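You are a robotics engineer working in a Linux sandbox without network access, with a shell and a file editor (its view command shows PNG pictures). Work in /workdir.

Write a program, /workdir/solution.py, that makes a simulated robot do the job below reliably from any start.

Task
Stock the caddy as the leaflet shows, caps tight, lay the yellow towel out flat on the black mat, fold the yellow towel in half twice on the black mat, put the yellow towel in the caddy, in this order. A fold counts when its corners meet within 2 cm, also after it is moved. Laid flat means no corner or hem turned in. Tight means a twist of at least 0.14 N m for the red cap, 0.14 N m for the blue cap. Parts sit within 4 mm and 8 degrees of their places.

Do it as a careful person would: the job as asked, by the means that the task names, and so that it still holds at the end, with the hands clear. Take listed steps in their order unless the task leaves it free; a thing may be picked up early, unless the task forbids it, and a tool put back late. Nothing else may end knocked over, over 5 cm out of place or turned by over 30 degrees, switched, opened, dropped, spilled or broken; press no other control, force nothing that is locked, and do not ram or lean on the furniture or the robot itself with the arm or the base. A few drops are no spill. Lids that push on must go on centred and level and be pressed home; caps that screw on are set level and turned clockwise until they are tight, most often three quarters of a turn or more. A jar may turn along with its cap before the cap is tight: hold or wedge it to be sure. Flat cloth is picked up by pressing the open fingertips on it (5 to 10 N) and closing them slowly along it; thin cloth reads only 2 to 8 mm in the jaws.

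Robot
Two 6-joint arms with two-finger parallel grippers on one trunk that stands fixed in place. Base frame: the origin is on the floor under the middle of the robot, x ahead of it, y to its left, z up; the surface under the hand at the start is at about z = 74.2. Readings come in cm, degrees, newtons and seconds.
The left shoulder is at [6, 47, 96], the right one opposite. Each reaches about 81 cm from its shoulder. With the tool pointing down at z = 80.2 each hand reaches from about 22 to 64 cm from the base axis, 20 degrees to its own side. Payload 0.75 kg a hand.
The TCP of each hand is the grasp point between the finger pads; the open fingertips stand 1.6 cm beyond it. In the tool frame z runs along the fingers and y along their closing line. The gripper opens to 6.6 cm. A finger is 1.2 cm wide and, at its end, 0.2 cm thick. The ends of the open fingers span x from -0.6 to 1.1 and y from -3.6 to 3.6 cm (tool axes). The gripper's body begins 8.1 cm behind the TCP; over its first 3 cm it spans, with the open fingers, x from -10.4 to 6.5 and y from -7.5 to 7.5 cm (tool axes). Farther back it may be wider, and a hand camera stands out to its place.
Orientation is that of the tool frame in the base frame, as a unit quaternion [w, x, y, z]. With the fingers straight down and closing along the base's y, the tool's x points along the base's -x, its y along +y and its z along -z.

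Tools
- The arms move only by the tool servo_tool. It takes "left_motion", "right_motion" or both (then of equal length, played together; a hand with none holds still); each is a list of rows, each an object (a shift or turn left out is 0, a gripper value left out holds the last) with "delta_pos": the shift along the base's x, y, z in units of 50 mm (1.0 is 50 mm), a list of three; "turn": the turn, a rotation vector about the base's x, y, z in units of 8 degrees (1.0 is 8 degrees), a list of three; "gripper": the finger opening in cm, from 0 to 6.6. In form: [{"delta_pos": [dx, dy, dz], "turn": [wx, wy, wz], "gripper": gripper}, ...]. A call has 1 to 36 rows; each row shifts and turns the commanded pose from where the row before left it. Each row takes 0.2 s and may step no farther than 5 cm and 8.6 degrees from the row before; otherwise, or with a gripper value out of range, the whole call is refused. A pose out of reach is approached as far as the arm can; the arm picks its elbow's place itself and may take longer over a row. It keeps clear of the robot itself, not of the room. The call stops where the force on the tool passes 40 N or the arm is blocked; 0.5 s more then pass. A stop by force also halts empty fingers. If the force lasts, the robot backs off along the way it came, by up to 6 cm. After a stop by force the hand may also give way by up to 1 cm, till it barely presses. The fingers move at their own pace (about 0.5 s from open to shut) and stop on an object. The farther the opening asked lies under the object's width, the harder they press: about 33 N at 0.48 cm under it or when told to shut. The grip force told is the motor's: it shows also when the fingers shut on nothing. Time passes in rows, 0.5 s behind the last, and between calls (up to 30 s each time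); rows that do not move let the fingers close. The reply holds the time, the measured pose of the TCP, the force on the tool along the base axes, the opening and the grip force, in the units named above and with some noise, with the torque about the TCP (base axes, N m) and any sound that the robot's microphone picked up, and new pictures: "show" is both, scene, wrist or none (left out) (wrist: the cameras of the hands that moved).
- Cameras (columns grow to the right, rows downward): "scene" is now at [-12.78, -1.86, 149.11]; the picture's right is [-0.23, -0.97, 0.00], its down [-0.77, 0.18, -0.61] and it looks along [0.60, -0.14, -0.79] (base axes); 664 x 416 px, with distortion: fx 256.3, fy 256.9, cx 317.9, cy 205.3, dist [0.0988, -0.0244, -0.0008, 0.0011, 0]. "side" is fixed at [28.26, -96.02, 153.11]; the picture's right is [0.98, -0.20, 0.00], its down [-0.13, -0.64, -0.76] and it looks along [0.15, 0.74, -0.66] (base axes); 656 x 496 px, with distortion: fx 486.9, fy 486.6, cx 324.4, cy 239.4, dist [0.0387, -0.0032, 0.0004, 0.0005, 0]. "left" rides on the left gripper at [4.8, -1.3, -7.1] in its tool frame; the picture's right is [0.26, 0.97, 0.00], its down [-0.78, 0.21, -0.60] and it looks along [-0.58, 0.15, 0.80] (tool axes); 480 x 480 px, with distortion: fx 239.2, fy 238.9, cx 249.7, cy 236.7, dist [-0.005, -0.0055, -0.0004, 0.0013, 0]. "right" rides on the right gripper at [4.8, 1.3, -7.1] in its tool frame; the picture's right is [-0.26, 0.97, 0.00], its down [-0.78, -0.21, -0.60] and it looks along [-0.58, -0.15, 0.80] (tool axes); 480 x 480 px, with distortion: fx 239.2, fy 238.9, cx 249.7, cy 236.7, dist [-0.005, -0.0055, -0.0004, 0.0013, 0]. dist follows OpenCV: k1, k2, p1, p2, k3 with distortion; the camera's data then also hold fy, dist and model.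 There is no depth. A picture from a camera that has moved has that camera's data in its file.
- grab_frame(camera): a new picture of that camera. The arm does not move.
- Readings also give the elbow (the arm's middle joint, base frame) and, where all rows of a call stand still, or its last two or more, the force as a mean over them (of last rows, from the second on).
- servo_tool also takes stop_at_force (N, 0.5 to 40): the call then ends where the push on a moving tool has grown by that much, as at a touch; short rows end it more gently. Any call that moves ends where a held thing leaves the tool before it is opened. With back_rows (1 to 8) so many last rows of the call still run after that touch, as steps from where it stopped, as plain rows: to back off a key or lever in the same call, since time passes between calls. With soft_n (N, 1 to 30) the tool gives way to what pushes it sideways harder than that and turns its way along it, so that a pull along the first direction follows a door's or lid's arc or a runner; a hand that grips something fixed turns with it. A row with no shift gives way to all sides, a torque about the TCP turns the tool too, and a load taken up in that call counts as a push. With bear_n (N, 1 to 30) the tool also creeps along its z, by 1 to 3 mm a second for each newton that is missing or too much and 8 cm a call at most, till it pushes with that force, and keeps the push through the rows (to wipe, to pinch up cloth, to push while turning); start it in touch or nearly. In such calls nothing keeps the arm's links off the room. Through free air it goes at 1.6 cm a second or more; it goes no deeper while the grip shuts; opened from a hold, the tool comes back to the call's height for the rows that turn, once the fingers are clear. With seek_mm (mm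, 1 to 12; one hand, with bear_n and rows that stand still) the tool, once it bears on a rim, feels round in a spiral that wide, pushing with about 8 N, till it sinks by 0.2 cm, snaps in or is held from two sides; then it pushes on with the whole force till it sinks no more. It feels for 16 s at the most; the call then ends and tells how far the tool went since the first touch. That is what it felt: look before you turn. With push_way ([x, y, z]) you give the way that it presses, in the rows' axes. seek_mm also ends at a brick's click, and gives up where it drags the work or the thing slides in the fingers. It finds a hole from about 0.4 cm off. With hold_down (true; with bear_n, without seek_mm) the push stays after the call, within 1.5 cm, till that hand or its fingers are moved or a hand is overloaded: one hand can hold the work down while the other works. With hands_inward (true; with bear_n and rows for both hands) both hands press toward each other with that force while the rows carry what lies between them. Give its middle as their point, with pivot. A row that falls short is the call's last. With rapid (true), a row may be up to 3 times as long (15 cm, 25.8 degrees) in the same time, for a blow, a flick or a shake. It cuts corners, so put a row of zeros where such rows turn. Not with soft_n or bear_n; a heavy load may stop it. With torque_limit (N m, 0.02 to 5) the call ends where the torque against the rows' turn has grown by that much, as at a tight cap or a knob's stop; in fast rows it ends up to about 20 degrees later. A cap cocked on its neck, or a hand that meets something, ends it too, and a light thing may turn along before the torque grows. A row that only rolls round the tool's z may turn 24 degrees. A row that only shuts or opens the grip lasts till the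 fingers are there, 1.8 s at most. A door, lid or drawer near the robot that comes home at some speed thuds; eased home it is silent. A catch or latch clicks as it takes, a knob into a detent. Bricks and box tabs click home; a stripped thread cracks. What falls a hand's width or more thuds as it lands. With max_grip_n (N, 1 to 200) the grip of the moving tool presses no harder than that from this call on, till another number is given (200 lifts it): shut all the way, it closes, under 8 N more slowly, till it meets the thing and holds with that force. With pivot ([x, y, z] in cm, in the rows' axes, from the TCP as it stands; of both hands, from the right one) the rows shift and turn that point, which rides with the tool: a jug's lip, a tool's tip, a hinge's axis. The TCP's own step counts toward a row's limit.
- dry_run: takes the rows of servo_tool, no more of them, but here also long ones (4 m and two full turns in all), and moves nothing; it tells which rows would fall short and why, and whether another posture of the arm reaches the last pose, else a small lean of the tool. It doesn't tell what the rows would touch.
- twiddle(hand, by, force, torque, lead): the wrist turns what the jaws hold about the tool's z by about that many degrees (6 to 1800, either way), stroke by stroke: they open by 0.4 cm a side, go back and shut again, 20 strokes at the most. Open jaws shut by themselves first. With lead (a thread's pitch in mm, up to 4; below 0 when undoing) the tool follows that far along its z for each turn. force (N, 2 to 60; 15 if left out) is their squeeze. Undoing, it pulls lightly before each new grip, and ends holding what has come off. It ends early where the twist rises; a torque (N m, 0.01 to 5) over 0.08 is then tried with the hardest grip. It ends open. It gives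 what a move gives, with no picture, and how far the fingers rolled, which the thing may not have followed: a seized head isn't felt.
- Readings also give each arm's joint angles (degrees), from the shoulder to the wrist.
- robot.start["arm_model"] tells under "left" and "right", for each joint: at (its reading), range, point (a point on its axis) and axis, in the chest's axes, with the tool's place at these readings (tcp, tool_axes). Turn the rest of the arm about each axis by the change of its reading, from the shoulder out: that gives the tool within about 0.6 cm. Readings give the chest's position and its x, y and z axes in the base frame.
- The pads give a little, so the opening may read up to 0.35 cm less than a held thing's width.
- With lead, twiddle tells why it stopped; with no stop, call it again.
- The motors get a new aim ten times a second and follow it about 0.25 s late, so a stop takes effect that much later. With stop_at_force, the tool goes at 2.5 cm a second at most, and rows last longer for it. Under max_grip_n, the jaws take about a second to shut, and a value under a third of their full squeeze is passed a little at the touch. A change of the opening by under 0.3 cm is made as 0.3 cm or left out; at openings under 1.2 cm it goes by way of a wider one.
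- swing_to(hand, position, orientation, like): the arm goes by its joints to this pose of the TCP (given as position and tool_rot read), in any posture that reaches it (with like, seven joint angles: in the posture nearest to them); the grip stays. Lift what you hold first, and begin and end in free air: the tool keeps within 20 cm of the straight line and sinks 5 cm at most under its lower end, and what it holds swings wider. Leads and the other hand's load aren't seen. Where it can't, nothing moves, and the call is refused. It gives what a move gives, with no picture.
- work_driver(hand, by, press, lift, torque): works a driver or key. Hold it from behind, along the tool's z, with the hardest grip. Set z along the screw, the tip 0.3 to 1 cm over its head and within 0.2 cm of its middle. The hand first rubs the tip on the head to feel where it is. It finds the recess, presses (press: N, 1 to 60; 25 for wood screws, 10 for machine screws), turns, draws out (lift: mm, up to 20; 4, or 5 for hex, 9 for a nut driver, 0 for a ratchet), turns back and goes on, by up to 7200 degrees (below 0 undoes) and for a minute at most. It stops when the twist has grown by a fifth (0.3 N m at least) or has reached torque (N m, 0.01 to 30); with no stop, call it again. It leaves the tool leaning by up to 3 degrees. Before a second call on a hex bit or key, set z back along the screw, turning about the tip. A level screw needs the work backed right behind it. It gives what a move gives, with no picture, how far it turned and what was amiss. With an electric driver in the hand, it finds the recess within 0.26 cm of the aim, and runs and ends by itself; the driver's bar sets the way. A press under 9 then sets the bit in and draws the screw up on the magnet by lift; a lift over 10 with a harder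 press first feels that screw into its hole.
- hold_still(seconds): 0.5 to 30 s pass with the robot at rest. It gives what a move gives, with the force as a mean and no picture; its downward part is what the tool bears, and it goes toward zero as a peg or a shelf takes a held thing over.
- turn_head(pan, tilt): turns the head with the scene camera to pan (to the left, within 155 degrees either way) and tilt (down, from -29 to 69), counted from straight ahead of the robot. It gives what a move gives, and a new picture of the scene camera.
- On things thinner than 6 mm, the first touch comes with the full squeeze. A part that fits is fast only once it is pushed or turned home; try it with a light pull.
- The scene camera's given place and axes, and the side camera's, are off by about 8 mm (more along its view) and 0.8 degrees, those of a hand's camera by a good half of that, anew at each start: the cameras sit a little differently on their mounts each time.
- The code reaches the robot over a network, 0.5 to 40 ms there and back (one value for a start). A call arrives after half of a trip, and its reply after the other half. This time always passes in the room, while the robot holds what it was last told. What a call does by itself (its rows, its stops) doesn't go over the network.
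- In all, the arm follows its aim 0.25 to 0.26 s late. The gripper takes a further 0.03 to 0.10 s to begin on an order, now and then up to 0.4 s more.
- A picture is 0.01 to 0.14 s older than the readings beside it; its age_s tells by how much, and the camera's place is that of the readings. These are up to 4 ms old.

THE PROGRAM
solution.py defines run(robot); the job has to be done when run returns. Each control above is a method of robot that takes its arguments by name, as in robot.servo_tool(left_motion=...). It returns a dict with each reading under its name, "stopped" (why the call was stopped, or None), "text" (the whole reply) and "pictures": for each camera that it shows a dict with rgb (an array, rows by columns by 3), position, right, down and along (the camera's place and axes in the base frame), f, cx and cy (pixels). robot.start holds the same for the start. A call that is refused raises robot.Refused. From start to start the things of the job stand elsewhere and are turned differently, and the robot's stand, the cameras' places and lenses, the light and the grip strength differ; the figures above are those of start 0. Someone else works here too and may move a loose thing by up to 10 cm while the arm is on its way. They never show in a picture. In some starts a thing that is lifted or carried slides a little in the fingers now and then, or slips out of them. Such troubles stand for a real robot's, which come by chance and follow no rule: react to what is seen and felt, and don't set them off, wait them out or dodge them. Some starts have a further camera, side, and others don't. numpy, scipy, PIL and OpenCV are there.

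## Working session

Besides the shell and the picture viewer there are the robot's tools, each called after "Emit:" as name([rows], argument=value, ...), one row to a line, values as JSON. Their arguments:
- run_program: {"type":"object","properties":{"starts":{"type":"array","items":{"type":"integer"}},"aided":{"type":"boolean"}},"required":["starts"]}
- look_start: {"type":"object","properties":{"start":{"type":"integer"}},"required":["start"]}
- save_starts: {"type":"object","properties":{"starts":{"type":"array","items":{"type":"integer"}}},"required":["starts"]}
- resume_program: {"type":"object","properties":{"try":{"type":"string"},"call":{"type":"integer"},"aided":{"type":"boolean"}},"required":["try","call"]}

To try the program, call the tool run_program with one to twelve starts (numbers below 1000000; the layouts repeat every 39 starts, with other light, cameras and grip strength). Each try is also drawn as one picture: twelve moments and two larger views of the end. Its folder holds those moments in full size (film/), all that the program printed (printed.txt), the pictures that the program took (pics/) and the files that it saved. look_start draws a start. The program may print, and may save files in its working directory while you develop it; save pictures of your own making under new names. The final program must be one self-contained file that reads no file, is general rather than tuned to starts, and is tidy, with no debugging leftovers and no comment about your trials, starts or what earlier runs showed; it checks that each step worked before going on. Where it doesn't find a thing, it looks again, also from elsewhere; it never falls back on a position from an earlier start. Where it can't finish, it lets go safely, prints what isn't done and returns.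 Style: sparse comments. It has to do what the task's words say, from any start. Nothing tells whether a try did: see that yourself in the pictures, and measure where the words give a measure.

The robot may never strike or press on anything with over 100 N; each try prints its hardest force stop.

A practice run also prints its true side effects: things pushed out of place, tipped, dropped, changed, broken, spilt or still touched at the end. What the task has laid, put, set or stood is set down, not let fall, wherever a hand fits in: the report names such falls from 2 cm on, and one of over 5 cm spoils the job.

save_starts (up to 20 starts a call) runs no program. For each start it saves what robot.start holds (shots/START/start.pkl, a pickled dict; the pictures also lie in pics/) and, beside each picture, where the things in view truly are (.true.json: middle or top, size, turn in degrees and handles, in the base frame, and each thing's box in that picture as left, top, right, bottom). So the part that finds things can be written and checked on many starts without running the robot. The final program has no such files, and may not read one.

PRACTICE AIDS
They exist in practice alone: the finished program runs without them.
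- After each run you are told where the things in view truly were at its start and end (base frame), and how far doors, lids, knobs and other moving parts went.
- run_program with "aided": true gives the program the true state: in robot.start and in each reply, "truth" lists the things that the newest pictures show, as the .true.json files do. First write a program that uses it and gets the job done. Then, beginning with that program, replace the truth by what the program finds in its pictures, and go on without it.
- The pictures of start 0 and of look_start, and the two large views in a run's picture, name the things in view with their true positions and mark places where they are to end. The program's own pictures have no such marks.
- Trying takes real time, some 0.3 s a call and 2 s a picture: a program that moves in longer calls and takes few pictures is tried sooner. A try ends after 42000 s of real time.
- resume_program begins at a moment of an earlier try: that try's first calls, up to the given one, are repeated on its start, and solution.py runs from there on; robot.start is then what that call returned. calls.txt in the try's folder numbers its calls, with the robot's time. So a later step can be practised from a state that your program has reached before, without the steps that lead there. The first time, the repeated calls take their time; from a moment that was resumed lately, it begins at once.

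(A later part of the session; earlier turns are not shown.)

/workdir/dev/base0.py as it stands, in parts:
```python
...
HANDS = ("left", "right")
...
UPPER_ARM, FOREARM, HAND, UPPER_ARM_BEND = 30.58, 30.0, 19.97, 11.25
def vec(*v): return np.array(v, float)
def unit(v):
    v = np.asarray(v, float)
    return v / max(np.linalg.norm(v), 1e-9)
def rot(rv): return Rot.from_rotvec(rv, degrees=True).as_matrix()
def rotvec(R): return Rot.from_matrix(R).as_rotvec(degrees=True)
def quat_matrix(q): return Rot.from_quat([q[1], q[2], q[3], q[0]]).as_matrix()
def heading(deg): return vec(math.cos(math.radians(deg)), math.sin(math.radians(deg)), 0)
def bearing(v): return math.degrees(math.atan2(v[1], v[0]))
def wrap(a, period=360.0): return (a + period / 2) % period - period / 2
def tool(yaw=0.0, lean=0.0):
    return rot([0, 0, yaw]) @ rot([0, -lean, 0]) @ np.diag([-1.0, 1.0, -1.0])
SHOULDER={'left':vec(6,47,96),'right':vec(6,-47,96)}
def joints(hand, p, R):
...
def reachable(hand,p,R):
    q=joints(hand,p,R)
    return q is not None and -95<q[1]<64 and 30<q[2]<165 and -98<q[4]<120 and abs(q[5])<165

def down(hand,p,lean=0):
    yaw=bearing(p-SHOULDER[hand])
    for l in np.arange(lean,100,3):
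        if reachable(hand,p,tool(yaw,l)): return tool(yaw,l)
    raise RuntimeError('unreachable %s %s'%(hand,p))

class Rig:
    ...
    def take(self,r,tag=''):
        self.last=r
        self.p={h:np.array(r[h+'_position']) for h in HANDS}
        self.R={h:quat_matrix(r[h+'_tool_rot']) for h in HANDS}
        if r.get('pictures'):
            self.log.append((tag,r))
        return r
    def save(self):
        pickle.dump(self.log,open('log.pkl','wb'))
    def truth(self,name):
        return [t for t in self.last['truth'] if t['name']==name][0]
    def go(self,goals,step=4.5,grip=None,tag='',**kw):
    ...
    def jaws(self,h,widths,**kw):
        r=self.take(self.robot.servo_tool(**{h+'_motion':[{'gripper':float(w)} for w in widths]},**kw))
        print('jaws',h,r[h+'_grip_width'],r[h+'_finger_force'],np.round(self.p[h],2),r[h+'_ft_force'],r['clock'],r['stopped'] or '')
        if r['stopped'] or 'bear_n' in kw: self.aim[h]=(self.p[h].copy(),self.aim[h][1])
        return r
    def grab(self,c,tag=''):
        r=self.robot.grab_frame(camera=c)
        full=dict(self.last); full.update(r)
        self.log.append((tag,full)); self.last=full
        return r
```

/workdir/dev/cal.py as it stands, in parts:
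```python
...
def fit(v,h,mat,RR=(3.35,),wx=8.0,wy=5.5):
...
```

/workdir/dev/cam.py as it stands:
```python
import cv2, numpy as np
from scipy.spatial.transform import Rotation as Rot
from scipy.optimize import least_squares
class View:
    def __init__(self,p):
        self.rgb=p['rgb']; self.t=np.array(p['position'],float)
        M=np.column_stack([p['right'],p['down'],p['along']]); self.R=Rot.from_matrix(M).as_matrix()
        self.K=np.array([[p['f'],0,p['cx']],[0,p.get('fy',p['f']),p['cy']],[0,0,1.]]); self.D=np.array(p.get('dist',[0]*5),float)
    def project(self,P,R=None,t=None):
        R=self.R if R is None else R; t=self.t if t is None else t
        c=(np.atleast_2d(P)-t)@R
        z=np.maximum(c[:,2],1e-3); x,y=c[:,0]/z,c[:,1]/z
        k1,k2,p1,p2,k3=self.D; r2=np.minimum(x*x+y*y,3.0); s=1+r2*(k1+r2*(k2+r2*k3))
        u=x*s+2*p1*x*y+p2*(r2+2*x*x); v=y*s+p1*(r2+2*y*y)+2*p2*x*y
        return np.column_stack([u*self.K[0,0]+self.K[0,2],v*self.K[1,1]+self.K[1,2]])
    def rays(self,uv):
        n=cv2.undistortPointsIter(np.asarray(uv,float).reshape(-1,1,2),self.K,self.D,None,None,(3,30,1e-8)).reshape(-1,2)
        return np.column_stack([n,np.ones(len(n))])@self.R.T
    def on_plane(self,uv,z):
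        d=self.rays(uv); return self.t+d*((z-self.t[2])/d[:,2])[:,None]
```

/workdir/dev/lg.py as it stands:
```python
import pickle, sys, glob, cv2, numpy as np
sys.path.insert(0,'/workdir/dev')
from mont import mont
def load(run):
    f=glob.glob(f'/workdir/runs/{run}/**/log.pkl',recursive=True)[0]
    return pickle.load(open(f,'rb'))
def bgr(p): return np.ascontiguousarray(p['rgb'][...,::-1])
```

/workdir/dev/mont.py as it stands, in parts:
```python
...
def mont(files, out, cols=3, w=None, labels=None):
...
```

View /workdir/v/a.png

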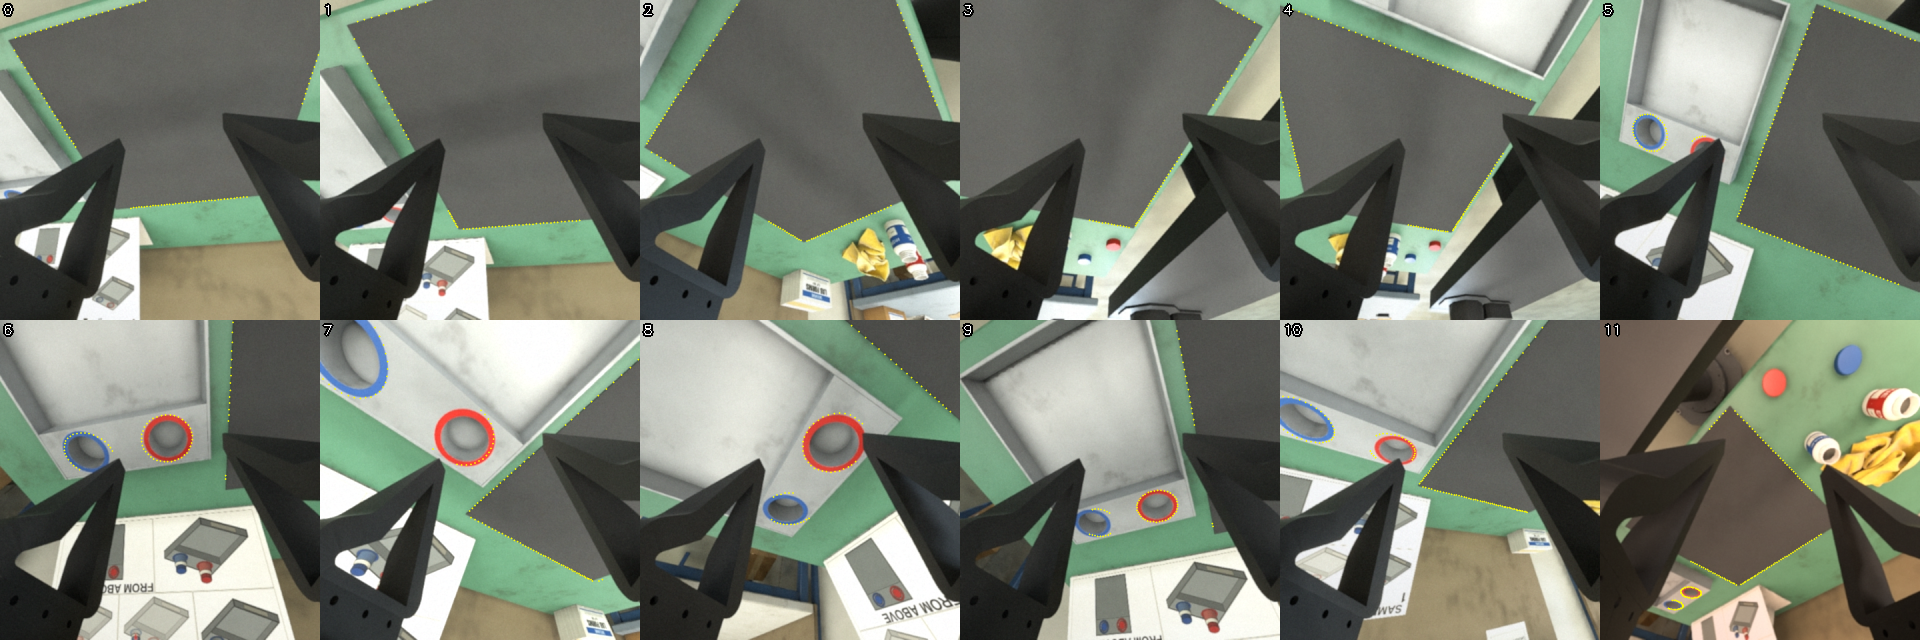

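```bash
cd /workdir; cat > dev/cal2.py <<'E'
import sys; sys.path.insert(0,'/workdir/dev')
from cal import *
def fk(h,q):
    A=rot([0,0,q[0]]); up=q[1]+UPPER_ARM_BEND; fore=q[1]+q[2]
    w=SHOULDER[h]+A@(UPPER_ARM*rot([0,up,0])[:,2]+FOREARM*rot([0,fore,0])[:,2])
    R=A@rot([0,fore,0])@rot([0,0,q[3]])@rot([0,q[4],0])@rot([0,0,q[5]])
    return w+HAND*R[:,2],R
import itertools
for run in ['004_start0','004_start5','004_start7']:
  for hand in HANDS:
    obs=[]
    for tag,r in load(run):
        if tag!='cal' or hand not in r['pictures']: continue
        mat=[t for t in r['truth'] if t['name']=='black mat'][0]['top']
        v=View(r['pictures'][hand]); R,t,(P,N,U,K),s=fit(v,hand,mat,wx=8.2,wy=5.5,RR=(3.3,))
        tcp=np.array(r[hand+'_position']); Rt=quat_matrix(r[hand+'_tool_rot'])
        q=joints(hand,tcp,Rt); p0,R0=fk(hand,q)
        assert np.abs(p0-tcp).max()<0.01
        K=np.array(K)
        obs.append((v,q,R0.T@(v.t-p0),R0.T@v.R,P[K=='mat'],N[K=='mat'],U[K=='mat'],s,R,t))
    good=[o for o in obs if np.median(abs(o[7].fun))<0.23]
    def pose(o,x):
        v,q,ct,cR=o[:4]
        p,R=fk(hand,q+x[:6]); return R@rot(x[6:9])@cR, p+R@(ct+x[9:12])
    def res(x):
        out=[]
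        for o in good:
            R,t=pose(o,x); out.append(((o[0].project(o[4],R,t)-o[6])*o[5]).sum(1))
        return np.concatenate(out+[x[:6]*0.3,x[6:9]*2,x[9:]*2])
    s=least_squares(res,np.zeros(12),loss='soft_l1',f_scale=0.5)
    print(run,hand,'dq',s.x[:6].round(2),'mount',s.x[6:].round(2),'rms',np.sqrt(np.mean(s.fun**2)).round(2))
    E=[]
    for o in good:
        R,t=pose(o,s.x); E.append(np.r_[rotvec(o[8]@R.T),o[9]-t])
    print('   spread',np.sqrt((np.array(E)**2).mean(0)).round(2))
E
python3 dev/cal2.py
python3 - <<'E'
import sys; sys.path.insert(0,'/workdir/dev')
from cal import *
# rectify caddy from views registered on the mat only
ims=[]
for run,idx in [('004_start0',5),('004_start5',6)]:
    L=[r for tag,r in load(run) if tag=='cal']
    r=L[idx]; mat=[t for t in r['truth'] if t['name']=='black mat'][0]['top']
    v=View(r['pictures']['right']); R,t,_,s=fit(v,'right',mat,RR=(0.01,))
    X,Y=np.meshgrid(np.arange(14,-20,-0.05),np.arange(14,-14,-0.05),indexing='ij')
    P=np.column_stack([X.ravel()+mat[0],Y.ravel()+mat[1]-36.5,np.full(X.size,77.6)])
    u=v.project(P,R,t).reshape(*X.shape,2).astype(np.float32)
    im=cv2.remap(bgr(r['pictures']['right']),u[...,0],u[...,1],cv2.INTER_CUBIC)
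    f=im.astype(float)
    for nm,F in (('red',f[...,2]-(f[...,0]+f[...,1])/2),('blue',f[...,0]-(f[...,2]+f[...,1])/2)):
        m=(F>F.max()*0.45).astype(np.uint8); cs,hh=cv2.findContours(m,cv2.RETR_LIST,cv2.CHAIN_APPROX_NONE)
        for c in cs:
            if len(c)>150: e=cv2.fitEllipse(c); print(nm,round(14-e[0][1]*.05,2),round(14-e[0][0]*.05,2),np.round(np.array(e[1])*.05,2))
    ims.append(im)
mont(ims,'/workdir/v/a.png',2,450)
E
```

```text
004_start0 left dq [-0.2  -0.51  0.62  0.42 -0.65 -2.14] mount [-0.   -0.15 -0.02  0.44 -0.6  -0.26] rms 0.29
   spread [0.24 0.24 0.11 0.18 0.07 0.32]
004_start0 right dq [ 0.69 -0.55  0.57 -1.63 -0.48 -3.05] mount [ 0.3   0.31  0.01  0.2  -0.15 -0.32] rms 0.3
   spread [0.21 0.47 0.11 0.38 0.22 0.23]
004_start5 left dq [-0.18 -0.44  0.27 -0.47 -0.98  1.7 ] mount [-0.02  0.18  0.01 -0.05  0.23  1.19] rms 0.25
   spread [0.12 0.23 0.06 0.14 0.05 0.15]
004_start5 right dq [ 0.34  0.45 -0.88 -0.99  1.47  3.39] mount [0.11 0.28 0.29 0.35 0.32 0.16] rms 0.89
   spread [0.46 0.67 0.36 0.25 0.39 0.49]
004_start7 left dq [-1.52 -0.03 -1.59  1.67  0.37 -4.89] mount [ 0.09  0.05 -0.04  0.68  0.32 -0.59] rms 1.31
   spread [0.51 0.51 0.66 0.49 0.2  0.57]
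004_start7 right dq [ 0.26  2.15 -2.24 -0.79  1.99 -2.41] mount [-0.15  0.69 -0.03 -0.44 -0.21 -1.26] rms 1.42
   spread [0.75 0.98 0.65 0.54 0.53 0.66]
red 3.02 4.39 [2.08 4.79]
blue 4.58 -5.62 [4.69 5.79]
blue 4.61 -5.63 [5.86 7.28]
red 10.26 6.36 [5.13 5.7 ]
blue 10.17 -4.51 [4.26 4.96]
blue 10.15 -4.53 [5.32 6.22]
```

View /workdir/v/a.png

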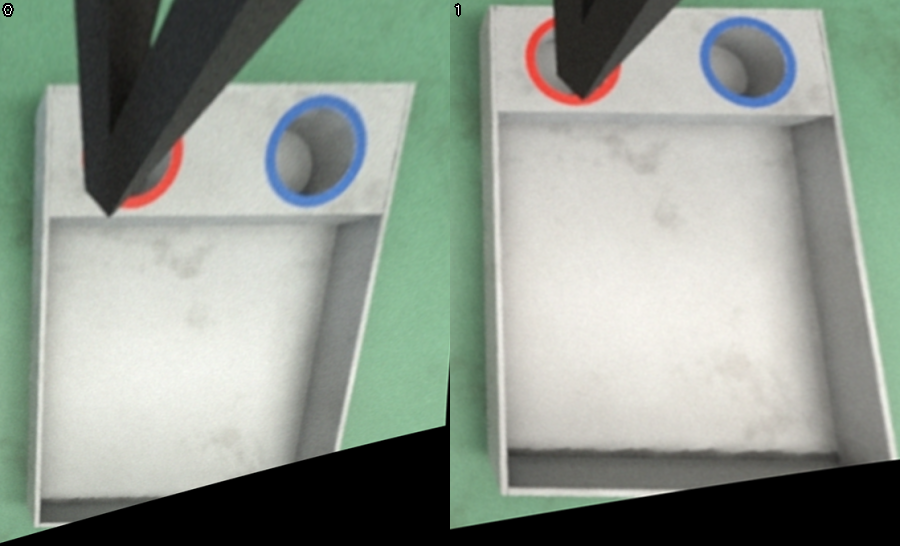

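```bash
cd /workdir; python3 - <<'E'
import sys; sys.path.insert(0,'/workdir/dev')
from cal import *
ims=[];labs=[]
def add(r,h):
    v=View(r['pictures'][h]); tcp=np.array(r[h+'_position']); Rt=quat_matrix(r[h+'_tool_rot']); w=r[h+'_grip_width']
    im=(255*(bgr(r['pictures'][h])/255.)**0.55).astype(np.uint8)[130:370,100:420]; im=cv2.resize(im,None,fx=2.5,fy=2.5,interpolation=cv2.INTER_CUBIC)
    for x in(-0.6,0.6):
        for y in(-w/2,w/2):
            u=(v.project(tcp+Rt@vec(x,y,1.6))[0]-[100,130]+0.5)*2.5-0.5
            cv2.circle(im,tuple(np.round(u).astype(int)),3,(0,0,255),-1)
    ims.append(im); labs.append(f'{h} {w}')
    print(h,(Rt.T@(v.t-tcp)).round(2),(Rt.T@v.R).round(3).tolist())
L=load('004_start0')
add([r for t,r in L if t=='cal'][6],'right')
add([r for t,r in L if t=='pre'][0],'left')
mont(ims,'/workdir/v/a.png',2,800,labs)
E
```

```text
right [ 4.68  1.37 -7.09] [[-0.254, -0.776, -0.578], [0.967, -0.202, -0.154], [0.002, -0.598, 0.802]]
left [ 4.78 -1.32 -7.07] [[0.256, -0.776, -0.577], [0.967, 0.206, 0.152], [0.001, -0.597, 0.802]]
```

View /workdir/v/a.png

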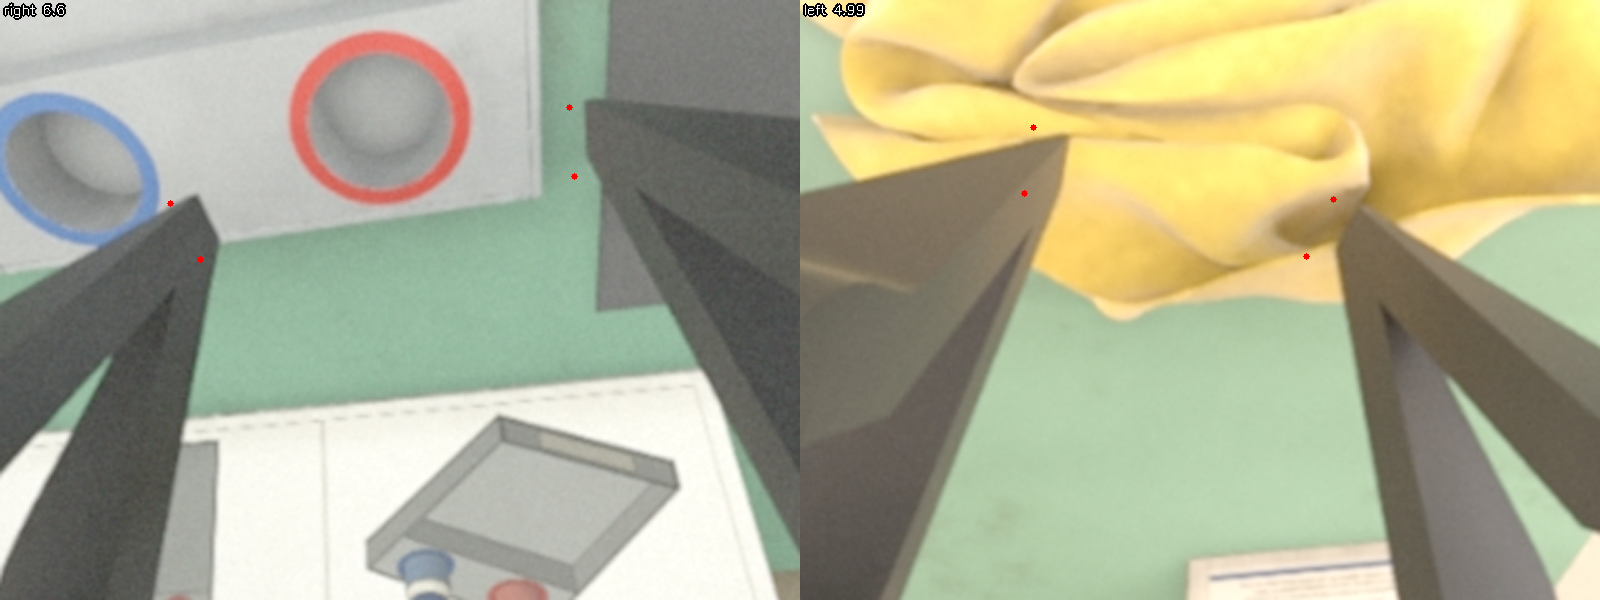

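```bash
cd /workdir; cat > dev/fing.py <<'E'
import sys; sys.path.insert(0,'/workdir/dev')
from cal import *
def toolview(r,h):
    v=View(r['pictures'][h]); tcp=np.array(r[h+'_position']); Rt=quat_matrix(r[h+'_tool_rot'])
    v.t=Rt.T@(v.t-tcp); v.R=Rt.T@v.R; return v
data=[]
for s in range(40):
    r=pickle.load(open(f'/workdir/shots/{s}/start.pkl','rb'))
    for h in HANDS: data.append((s,h,toolview(r,h),r[h+'_grip_width']))
for h in HANDS:
    T=np.array([d[2].t for d in data if d[1]==h]); print(h,T.mean(0).round(3),T.std(0).round(3), Rot.from_matrix([d[2].R for d in data if d[1]==h]).mean().as_rotvec(degrees=True))
for run in ['004_start0','004_start5','004_start7']:
    for t,r in load(run):
        if t=='pre': data.append((int(run[9:]),'left',toolview(r,'left'),r['left_grip_width']))
def model(G,w):
    A,B,C,D=G.reshape(4,3); P=[];T=[]
    for sg in(1,-1):
        for a,b,n,l0 in((C,A,14,.08),(A,B,5,.2),(B,D,14,.08)):
            s=np.linspace(l0,1-l0,n)[:,None]; p=a+(b-a)*s+vec(0,w/2,0); P.append(p*vec(1,sg,1)); T.append(np.tile(unit(b-a)*vec(1,sg,1)*sg,(n,1)))
    return np.vstack(P),np.vstack(T)
G=np.array([[.45,.15,1.6],[-.45,0,1.6],[.75,1.2,-1],[-1.0,0,-1]]).ravel()
def normals(v,P,T,t):
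    u=v.project(P,v.R,t); tt=v.project(P+T*.01,v.R,t)-u; tt/=np.linalg.norm(tt,axis=1)[:,None]
    return u,np.column_stack([-tt[:,1],tt[:,0]])
lum=[cv2.GaussianBlur(d[2].rgb.astype(np.float32).mean(2),(0,0),.8) for d in data]
off=[]
for (s,h,v,w),f in zip(data,lum):
    P,T=model(G,w); best=(-1e9,None); fb=np.log(cv2.GaussianBlur(f,(0,0),1.5)+10); gx,gy=cv2.Sobel(fb,5,1,0),cv2.Sobel(fb,5,0,1)
    for dz in np.arange(-1.8,1.81,.2):
        u,n=normals(v,P,T,v.t+v.R[:,2]*dz)
        S=np.stack(np.meshgrid(np.arange(-36,37,2),np.arange(-36,37,2)),-1).reshape(-1,1,2)
        q=np.clip(np.round(u+S).astype(int),0,479)
        sc=np.clip(gx[q[...,1],q[...,0]]*n[:,0]+gy[q[...,1],q[...,0]]*n[:,1],-.6,.6).sum(1)
        k=sc.argmax()
        if sc[k]>best[0]: best=(sc[k],v.R@vec(-S[k,0,0]/239*(9.3-dz),-S[k,0,1]/239*(9.3-dz),dz))
    off.append(best[1])
off=np.array(off); rots=np.zeros_like(off)
for rng in(7,5,3,2.5):
    M=[]
    for (s,h,v,w),f,o,ro in zip(data,lum,off,rots):
        P,T=model(G,w); u,n=normals(v,P,T,v.t+o); ss=np.arange(-rng,rng+.01,.5); S=u[:,None]+n[:,None]*ss[None,:,None]
        gr=np.gradient(map_coordinates(f,[S[...,1],S[...,0]],order=1,mode='nearest'),axis=1)
        j=np.clip(gr.argmax(1),1,len(ss)-2); i=np.arange(len(j)); a,b,c=gr[i,j-1],gr[i,j],gr[i,j+1]
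        M.append((u+n*(ss[j]+.5*np.clip(.5*(a-c)/(a-2*b+c-1e-9),-1,1))[:,None],n,b>1.5))
    def geo(x): return np.array([[x[0],x[1],1.6],[x[2],0,1.6],[x[3],x[4],-1],[x[5],x[6],-1]]).ravel()
    def res(x):
        Gx=geo(x); O=x[7:].reshape(-1,3); out=[]
        for (s,h,v,w),(U,n,ok),o in zip(data,M,O):
            out.append(((v.project(model(Gx,w)[0],v.R,v.t+o)-U)*n).sum(1)*ok)
        return np.concatenate(out+[O.ravel()*1.0])
    from scipy.sparse import lil_matrix
    N=len(data); sp=lil_matrix((N*66+N*3,7+3*N)); sp[:N*66,:7]=1
    for k in range(N): sp[k*66:(k+1)*66,7+3*k:10+3*k]=1; sp[N*66+3*k:N*66+3*k+3,7+3*k:10+3*k]=1
    sol=least_squares(res,np.r_[G[[0,1,3,6,7,9,10]],off.ravel()],jac_sparsity=sp,loss='soft_l1',f_scale=.5,max_nfev=25)
    G=geo(sol.x); off=sol.x[7:].reshape(-1,3); print(G.reshape(4,3).round(3).tolist(),np.median(abs(sol.fun[sol.fun!=0])))
cam=np.array([d[2].R.T@o for d,o in zip(data,off)])
print('mean tool',off.mean(0).round(2),'sd cam',cam.std(0).round(2),'max',abs(cam).max(0).round(2))
for k,d in enumerate(data):
    if d[0] in(0,5,7): print(d[0],d[1],d[3],off[k].round(2),M[k][2].sum())
print('few edges',sorted([m[2].sum() for m in M])[:8])
E
python3 dev/fing.py
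```

```text
left [ 4.798 -1.279 -7.067] [0.044 0.038 0.014] [-31.17334316 -23.95852753  72.4171894 ]
right [ 4.797  1.295 -7.092] [0.092 0.105 0.033] [-25.6595159  -33.37067371 100.79297037]
[[0.803, 0.039, 1.6], [-0.194, 0.0, 1.6], [1.184, 1.474, -1.0], [-1.063, 0.208, -1.0]] 0.22777568939283327
[[0.823, 0.018, 1.6], [-0.212, 0.0, 1.6], [1.259, 1.413, -1.0], [-1.108, 0.24, -1.0]] 0.20914538130308477
[[0.827, 0.015, 1.6], [-0.211, 0.0, 1.6], [1.264, 1.408, -1.0], [-1.11, 0.241, -1.0]] 0.21320363928662706
[[0.827, 0.016, 1.6], [-0.211, 0.0, 1.6], [1.264, 1.41, -1.0], [-1.109, 0.24, -1.0]] 0.2133595116849869
mean tool [-0.01  0.04 -0.15] sd cam [0.31 0.3  0.5 ] max [0.76 0.77 1.23]
0 left 6.6 [ 0.35 -0.55 -0.33] 62
0 right 6.6 [ 0.33 -0.3  -0.47] 66
5 left 6.6 [-0.22  0.22  1.09] 66
5 right 6.6 [0.66 0.41 0.29] 66
7 left 6.59 [ 0.12  0.11 -0.8 ] 59
7 right 6.59 [-0.25  0.11 -0.09] 66
0 left 4.99 [ 0.31 -0.56 -0.26] 65
5 left 5.0 [-0.22  0.23  1.1 ] 66
7 left 4.99 [ 0.07  0.13 -0.79] 66
few edges [np.int64(55), np.int64(58), np.int64(59), np.int64(60), np.int64(61), np.int64(61), np.int64(62), np.int64(62)]
```

```bash
cd /workdir
cat > dev/cl0.py <<'E'
L,R='left','right'
PARK={L:(vec(25,42,104),tool(-15,0)),R:(vec(25,-42,104),tool(15,0))}
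TIP=vec(0.3,0,1.6)
def tipped(h,tip,close,lean=0):
    # tool pose with the fingertips at tip, closing along heading 'close'
    out=bearing(tip-SHOULDER[h]); yaw=out+wrap(close-90-out,180)
    for l in np.arange(lean,43,3):
        for dy in (0,10,20,30,45,60,90):
            y=yaw+np.clip(out-yaw,-dy,dy)
            if dy>0 and l<24: continue
            Rr=tool(y,l)
            if reachable(h,tip-Rr@TIP,Rr) and reachable(h,tip-Rr@TIP+vec(0,0,4),Rr): return tip-Rr@TIP,Rr
    raise RuntimeError('unreachable %s'%tip)
def corners(g): return np.array(g.truth('yellow towel')['own_corners'])
def report(g,tag):
    t=g.truth('yellow towel'); print('##',tag,t['own_corners'],t['lies_open'],t['top_z'],g.last['clock'])
def pinch(g,goals,width=4.0,force=6):
    g.go({h:(p+vec(0,0,6),Rr) for h,(p,Rr) in goals.items()},grip=width,tag='over')
    g.go({h:(p+vec(0,0,1.2),Rr) for h,(p,Rr) in goals.items()},step=2.5,tag='near')
    for h,(p,Rr) in goals.items():
        e=p+vec(0,0,1.0)-g.p[h]
        g.go({h:(g.aim[h][0]+e,Rr)},show='wrist',tag='near')
        g.jaws(h,[width]*5,bear_n=force,push_way=[0,0,-1])
        g.jaws(h,[width-1,width-2,1.2,0,0],bear_n=force,push_way=[0,0,-1])
def topview(g,c,tag,h=R):
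    s=1 if h==L else -1
    for yaw,lean in((bearing(c-SHOULDER[h]),-10),(bearing(c-SHOULDER[h]),0),(bearing(c-SHOULDER[h]),10)):
      for back in (0,4,8,12,16):
        p=vec(c[0],c[1],99)-heading(yaw)*(back+2)
        if reachable(h,p,tool(yaw,lean)):
            g.go({h:(p,tool(yaw,lean))},grip=6.6,show='both',tag=tag); report(g,tag); return
E
cat > dev/exp3.py <<'E'
def run(robot):
    g=Rig(robot)
    try:
        m=np.array(g.truth('black mat')['top']); tw=np.array(g.truth('yellow towel')['centre'])
        C=corners(g); B=[np.array(g.truth(n+' sample bottle')['centre']) for n in('red','blue')]
        cand=[c for c in C if np.linalg.norm((c-tw)[:2])>9 and np.linalg.norm((c-SHOULDER[L])[:2])<68]
        c=max(cand,key=lambda c:min(np.linalg.norm((c-b)[:2]) for b in B))
        d=unit((tw-c)*vec(1,1,0)); tip=c+d*2; tip[2]=74.1
        g.go({R:PARK[R],L:(vec(tw[0]-10,tw[1],98),down(L,vec(tw[0]-10,tw[1],98)))},show='wrist',tag='heap')
        g.take(robot.turn_head(pan=0,tilt=45),'head')
        p,Rr=tipped(L,tip,bearing(d)+90)
        g.go({L:(p+vec(0,0,14),Rr)})
        pinch(g,{L:(p,Rr)})
        g.go({L:(p+vec(0,0,10),Rr)},show='wrist',tag='lift')
        a=vec(tw[0]-6,tw[1],121); b=vec(44,-4,121)
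        g.go({L:[(a,down(L,a,35)),(b,down(L,b,35))]},tag='hang')
        g.go({R:(vec(30,-26,92),tool(55,40))},show='both',tag='hang'); report(g,'hang')
        g.grab('side','hang')
        g.go({R:PARK[R]})
        b1=vec(46,-12,116); e=vec(40,24,77.5)
        for bb in B:
            e[1]=min(e[1],bb[1]-6) if bb[1]>18 else e[1]
        if min(bb[1] for bb in B)<20: b1=vec(m[0]+14,6,116); e=vec(m[0]-14,-2,77.5)
        mid=b1*0.75+e*0.25; mid[2]=b1[2]*.6+e[2]*.4
        g.go({L:[(b1,down(L,b1,35)),(mid,down(L,mid,20)),(e,down(L,e))]},step=4,tag='lay')
        g.jaws(L,[3])
        g.go({L:[(e+vec(0,0,14),down(L,e+vec(0,0,14))),PARK[L]]},show='scene',tag='laid')
        topview(g,corners(g).mean(0),'laid')
    finally:
        g.save()
E
cat dev/base0.py dev/cl0.py dev/exp3.py > solution.py
```

```text
(no output)
```

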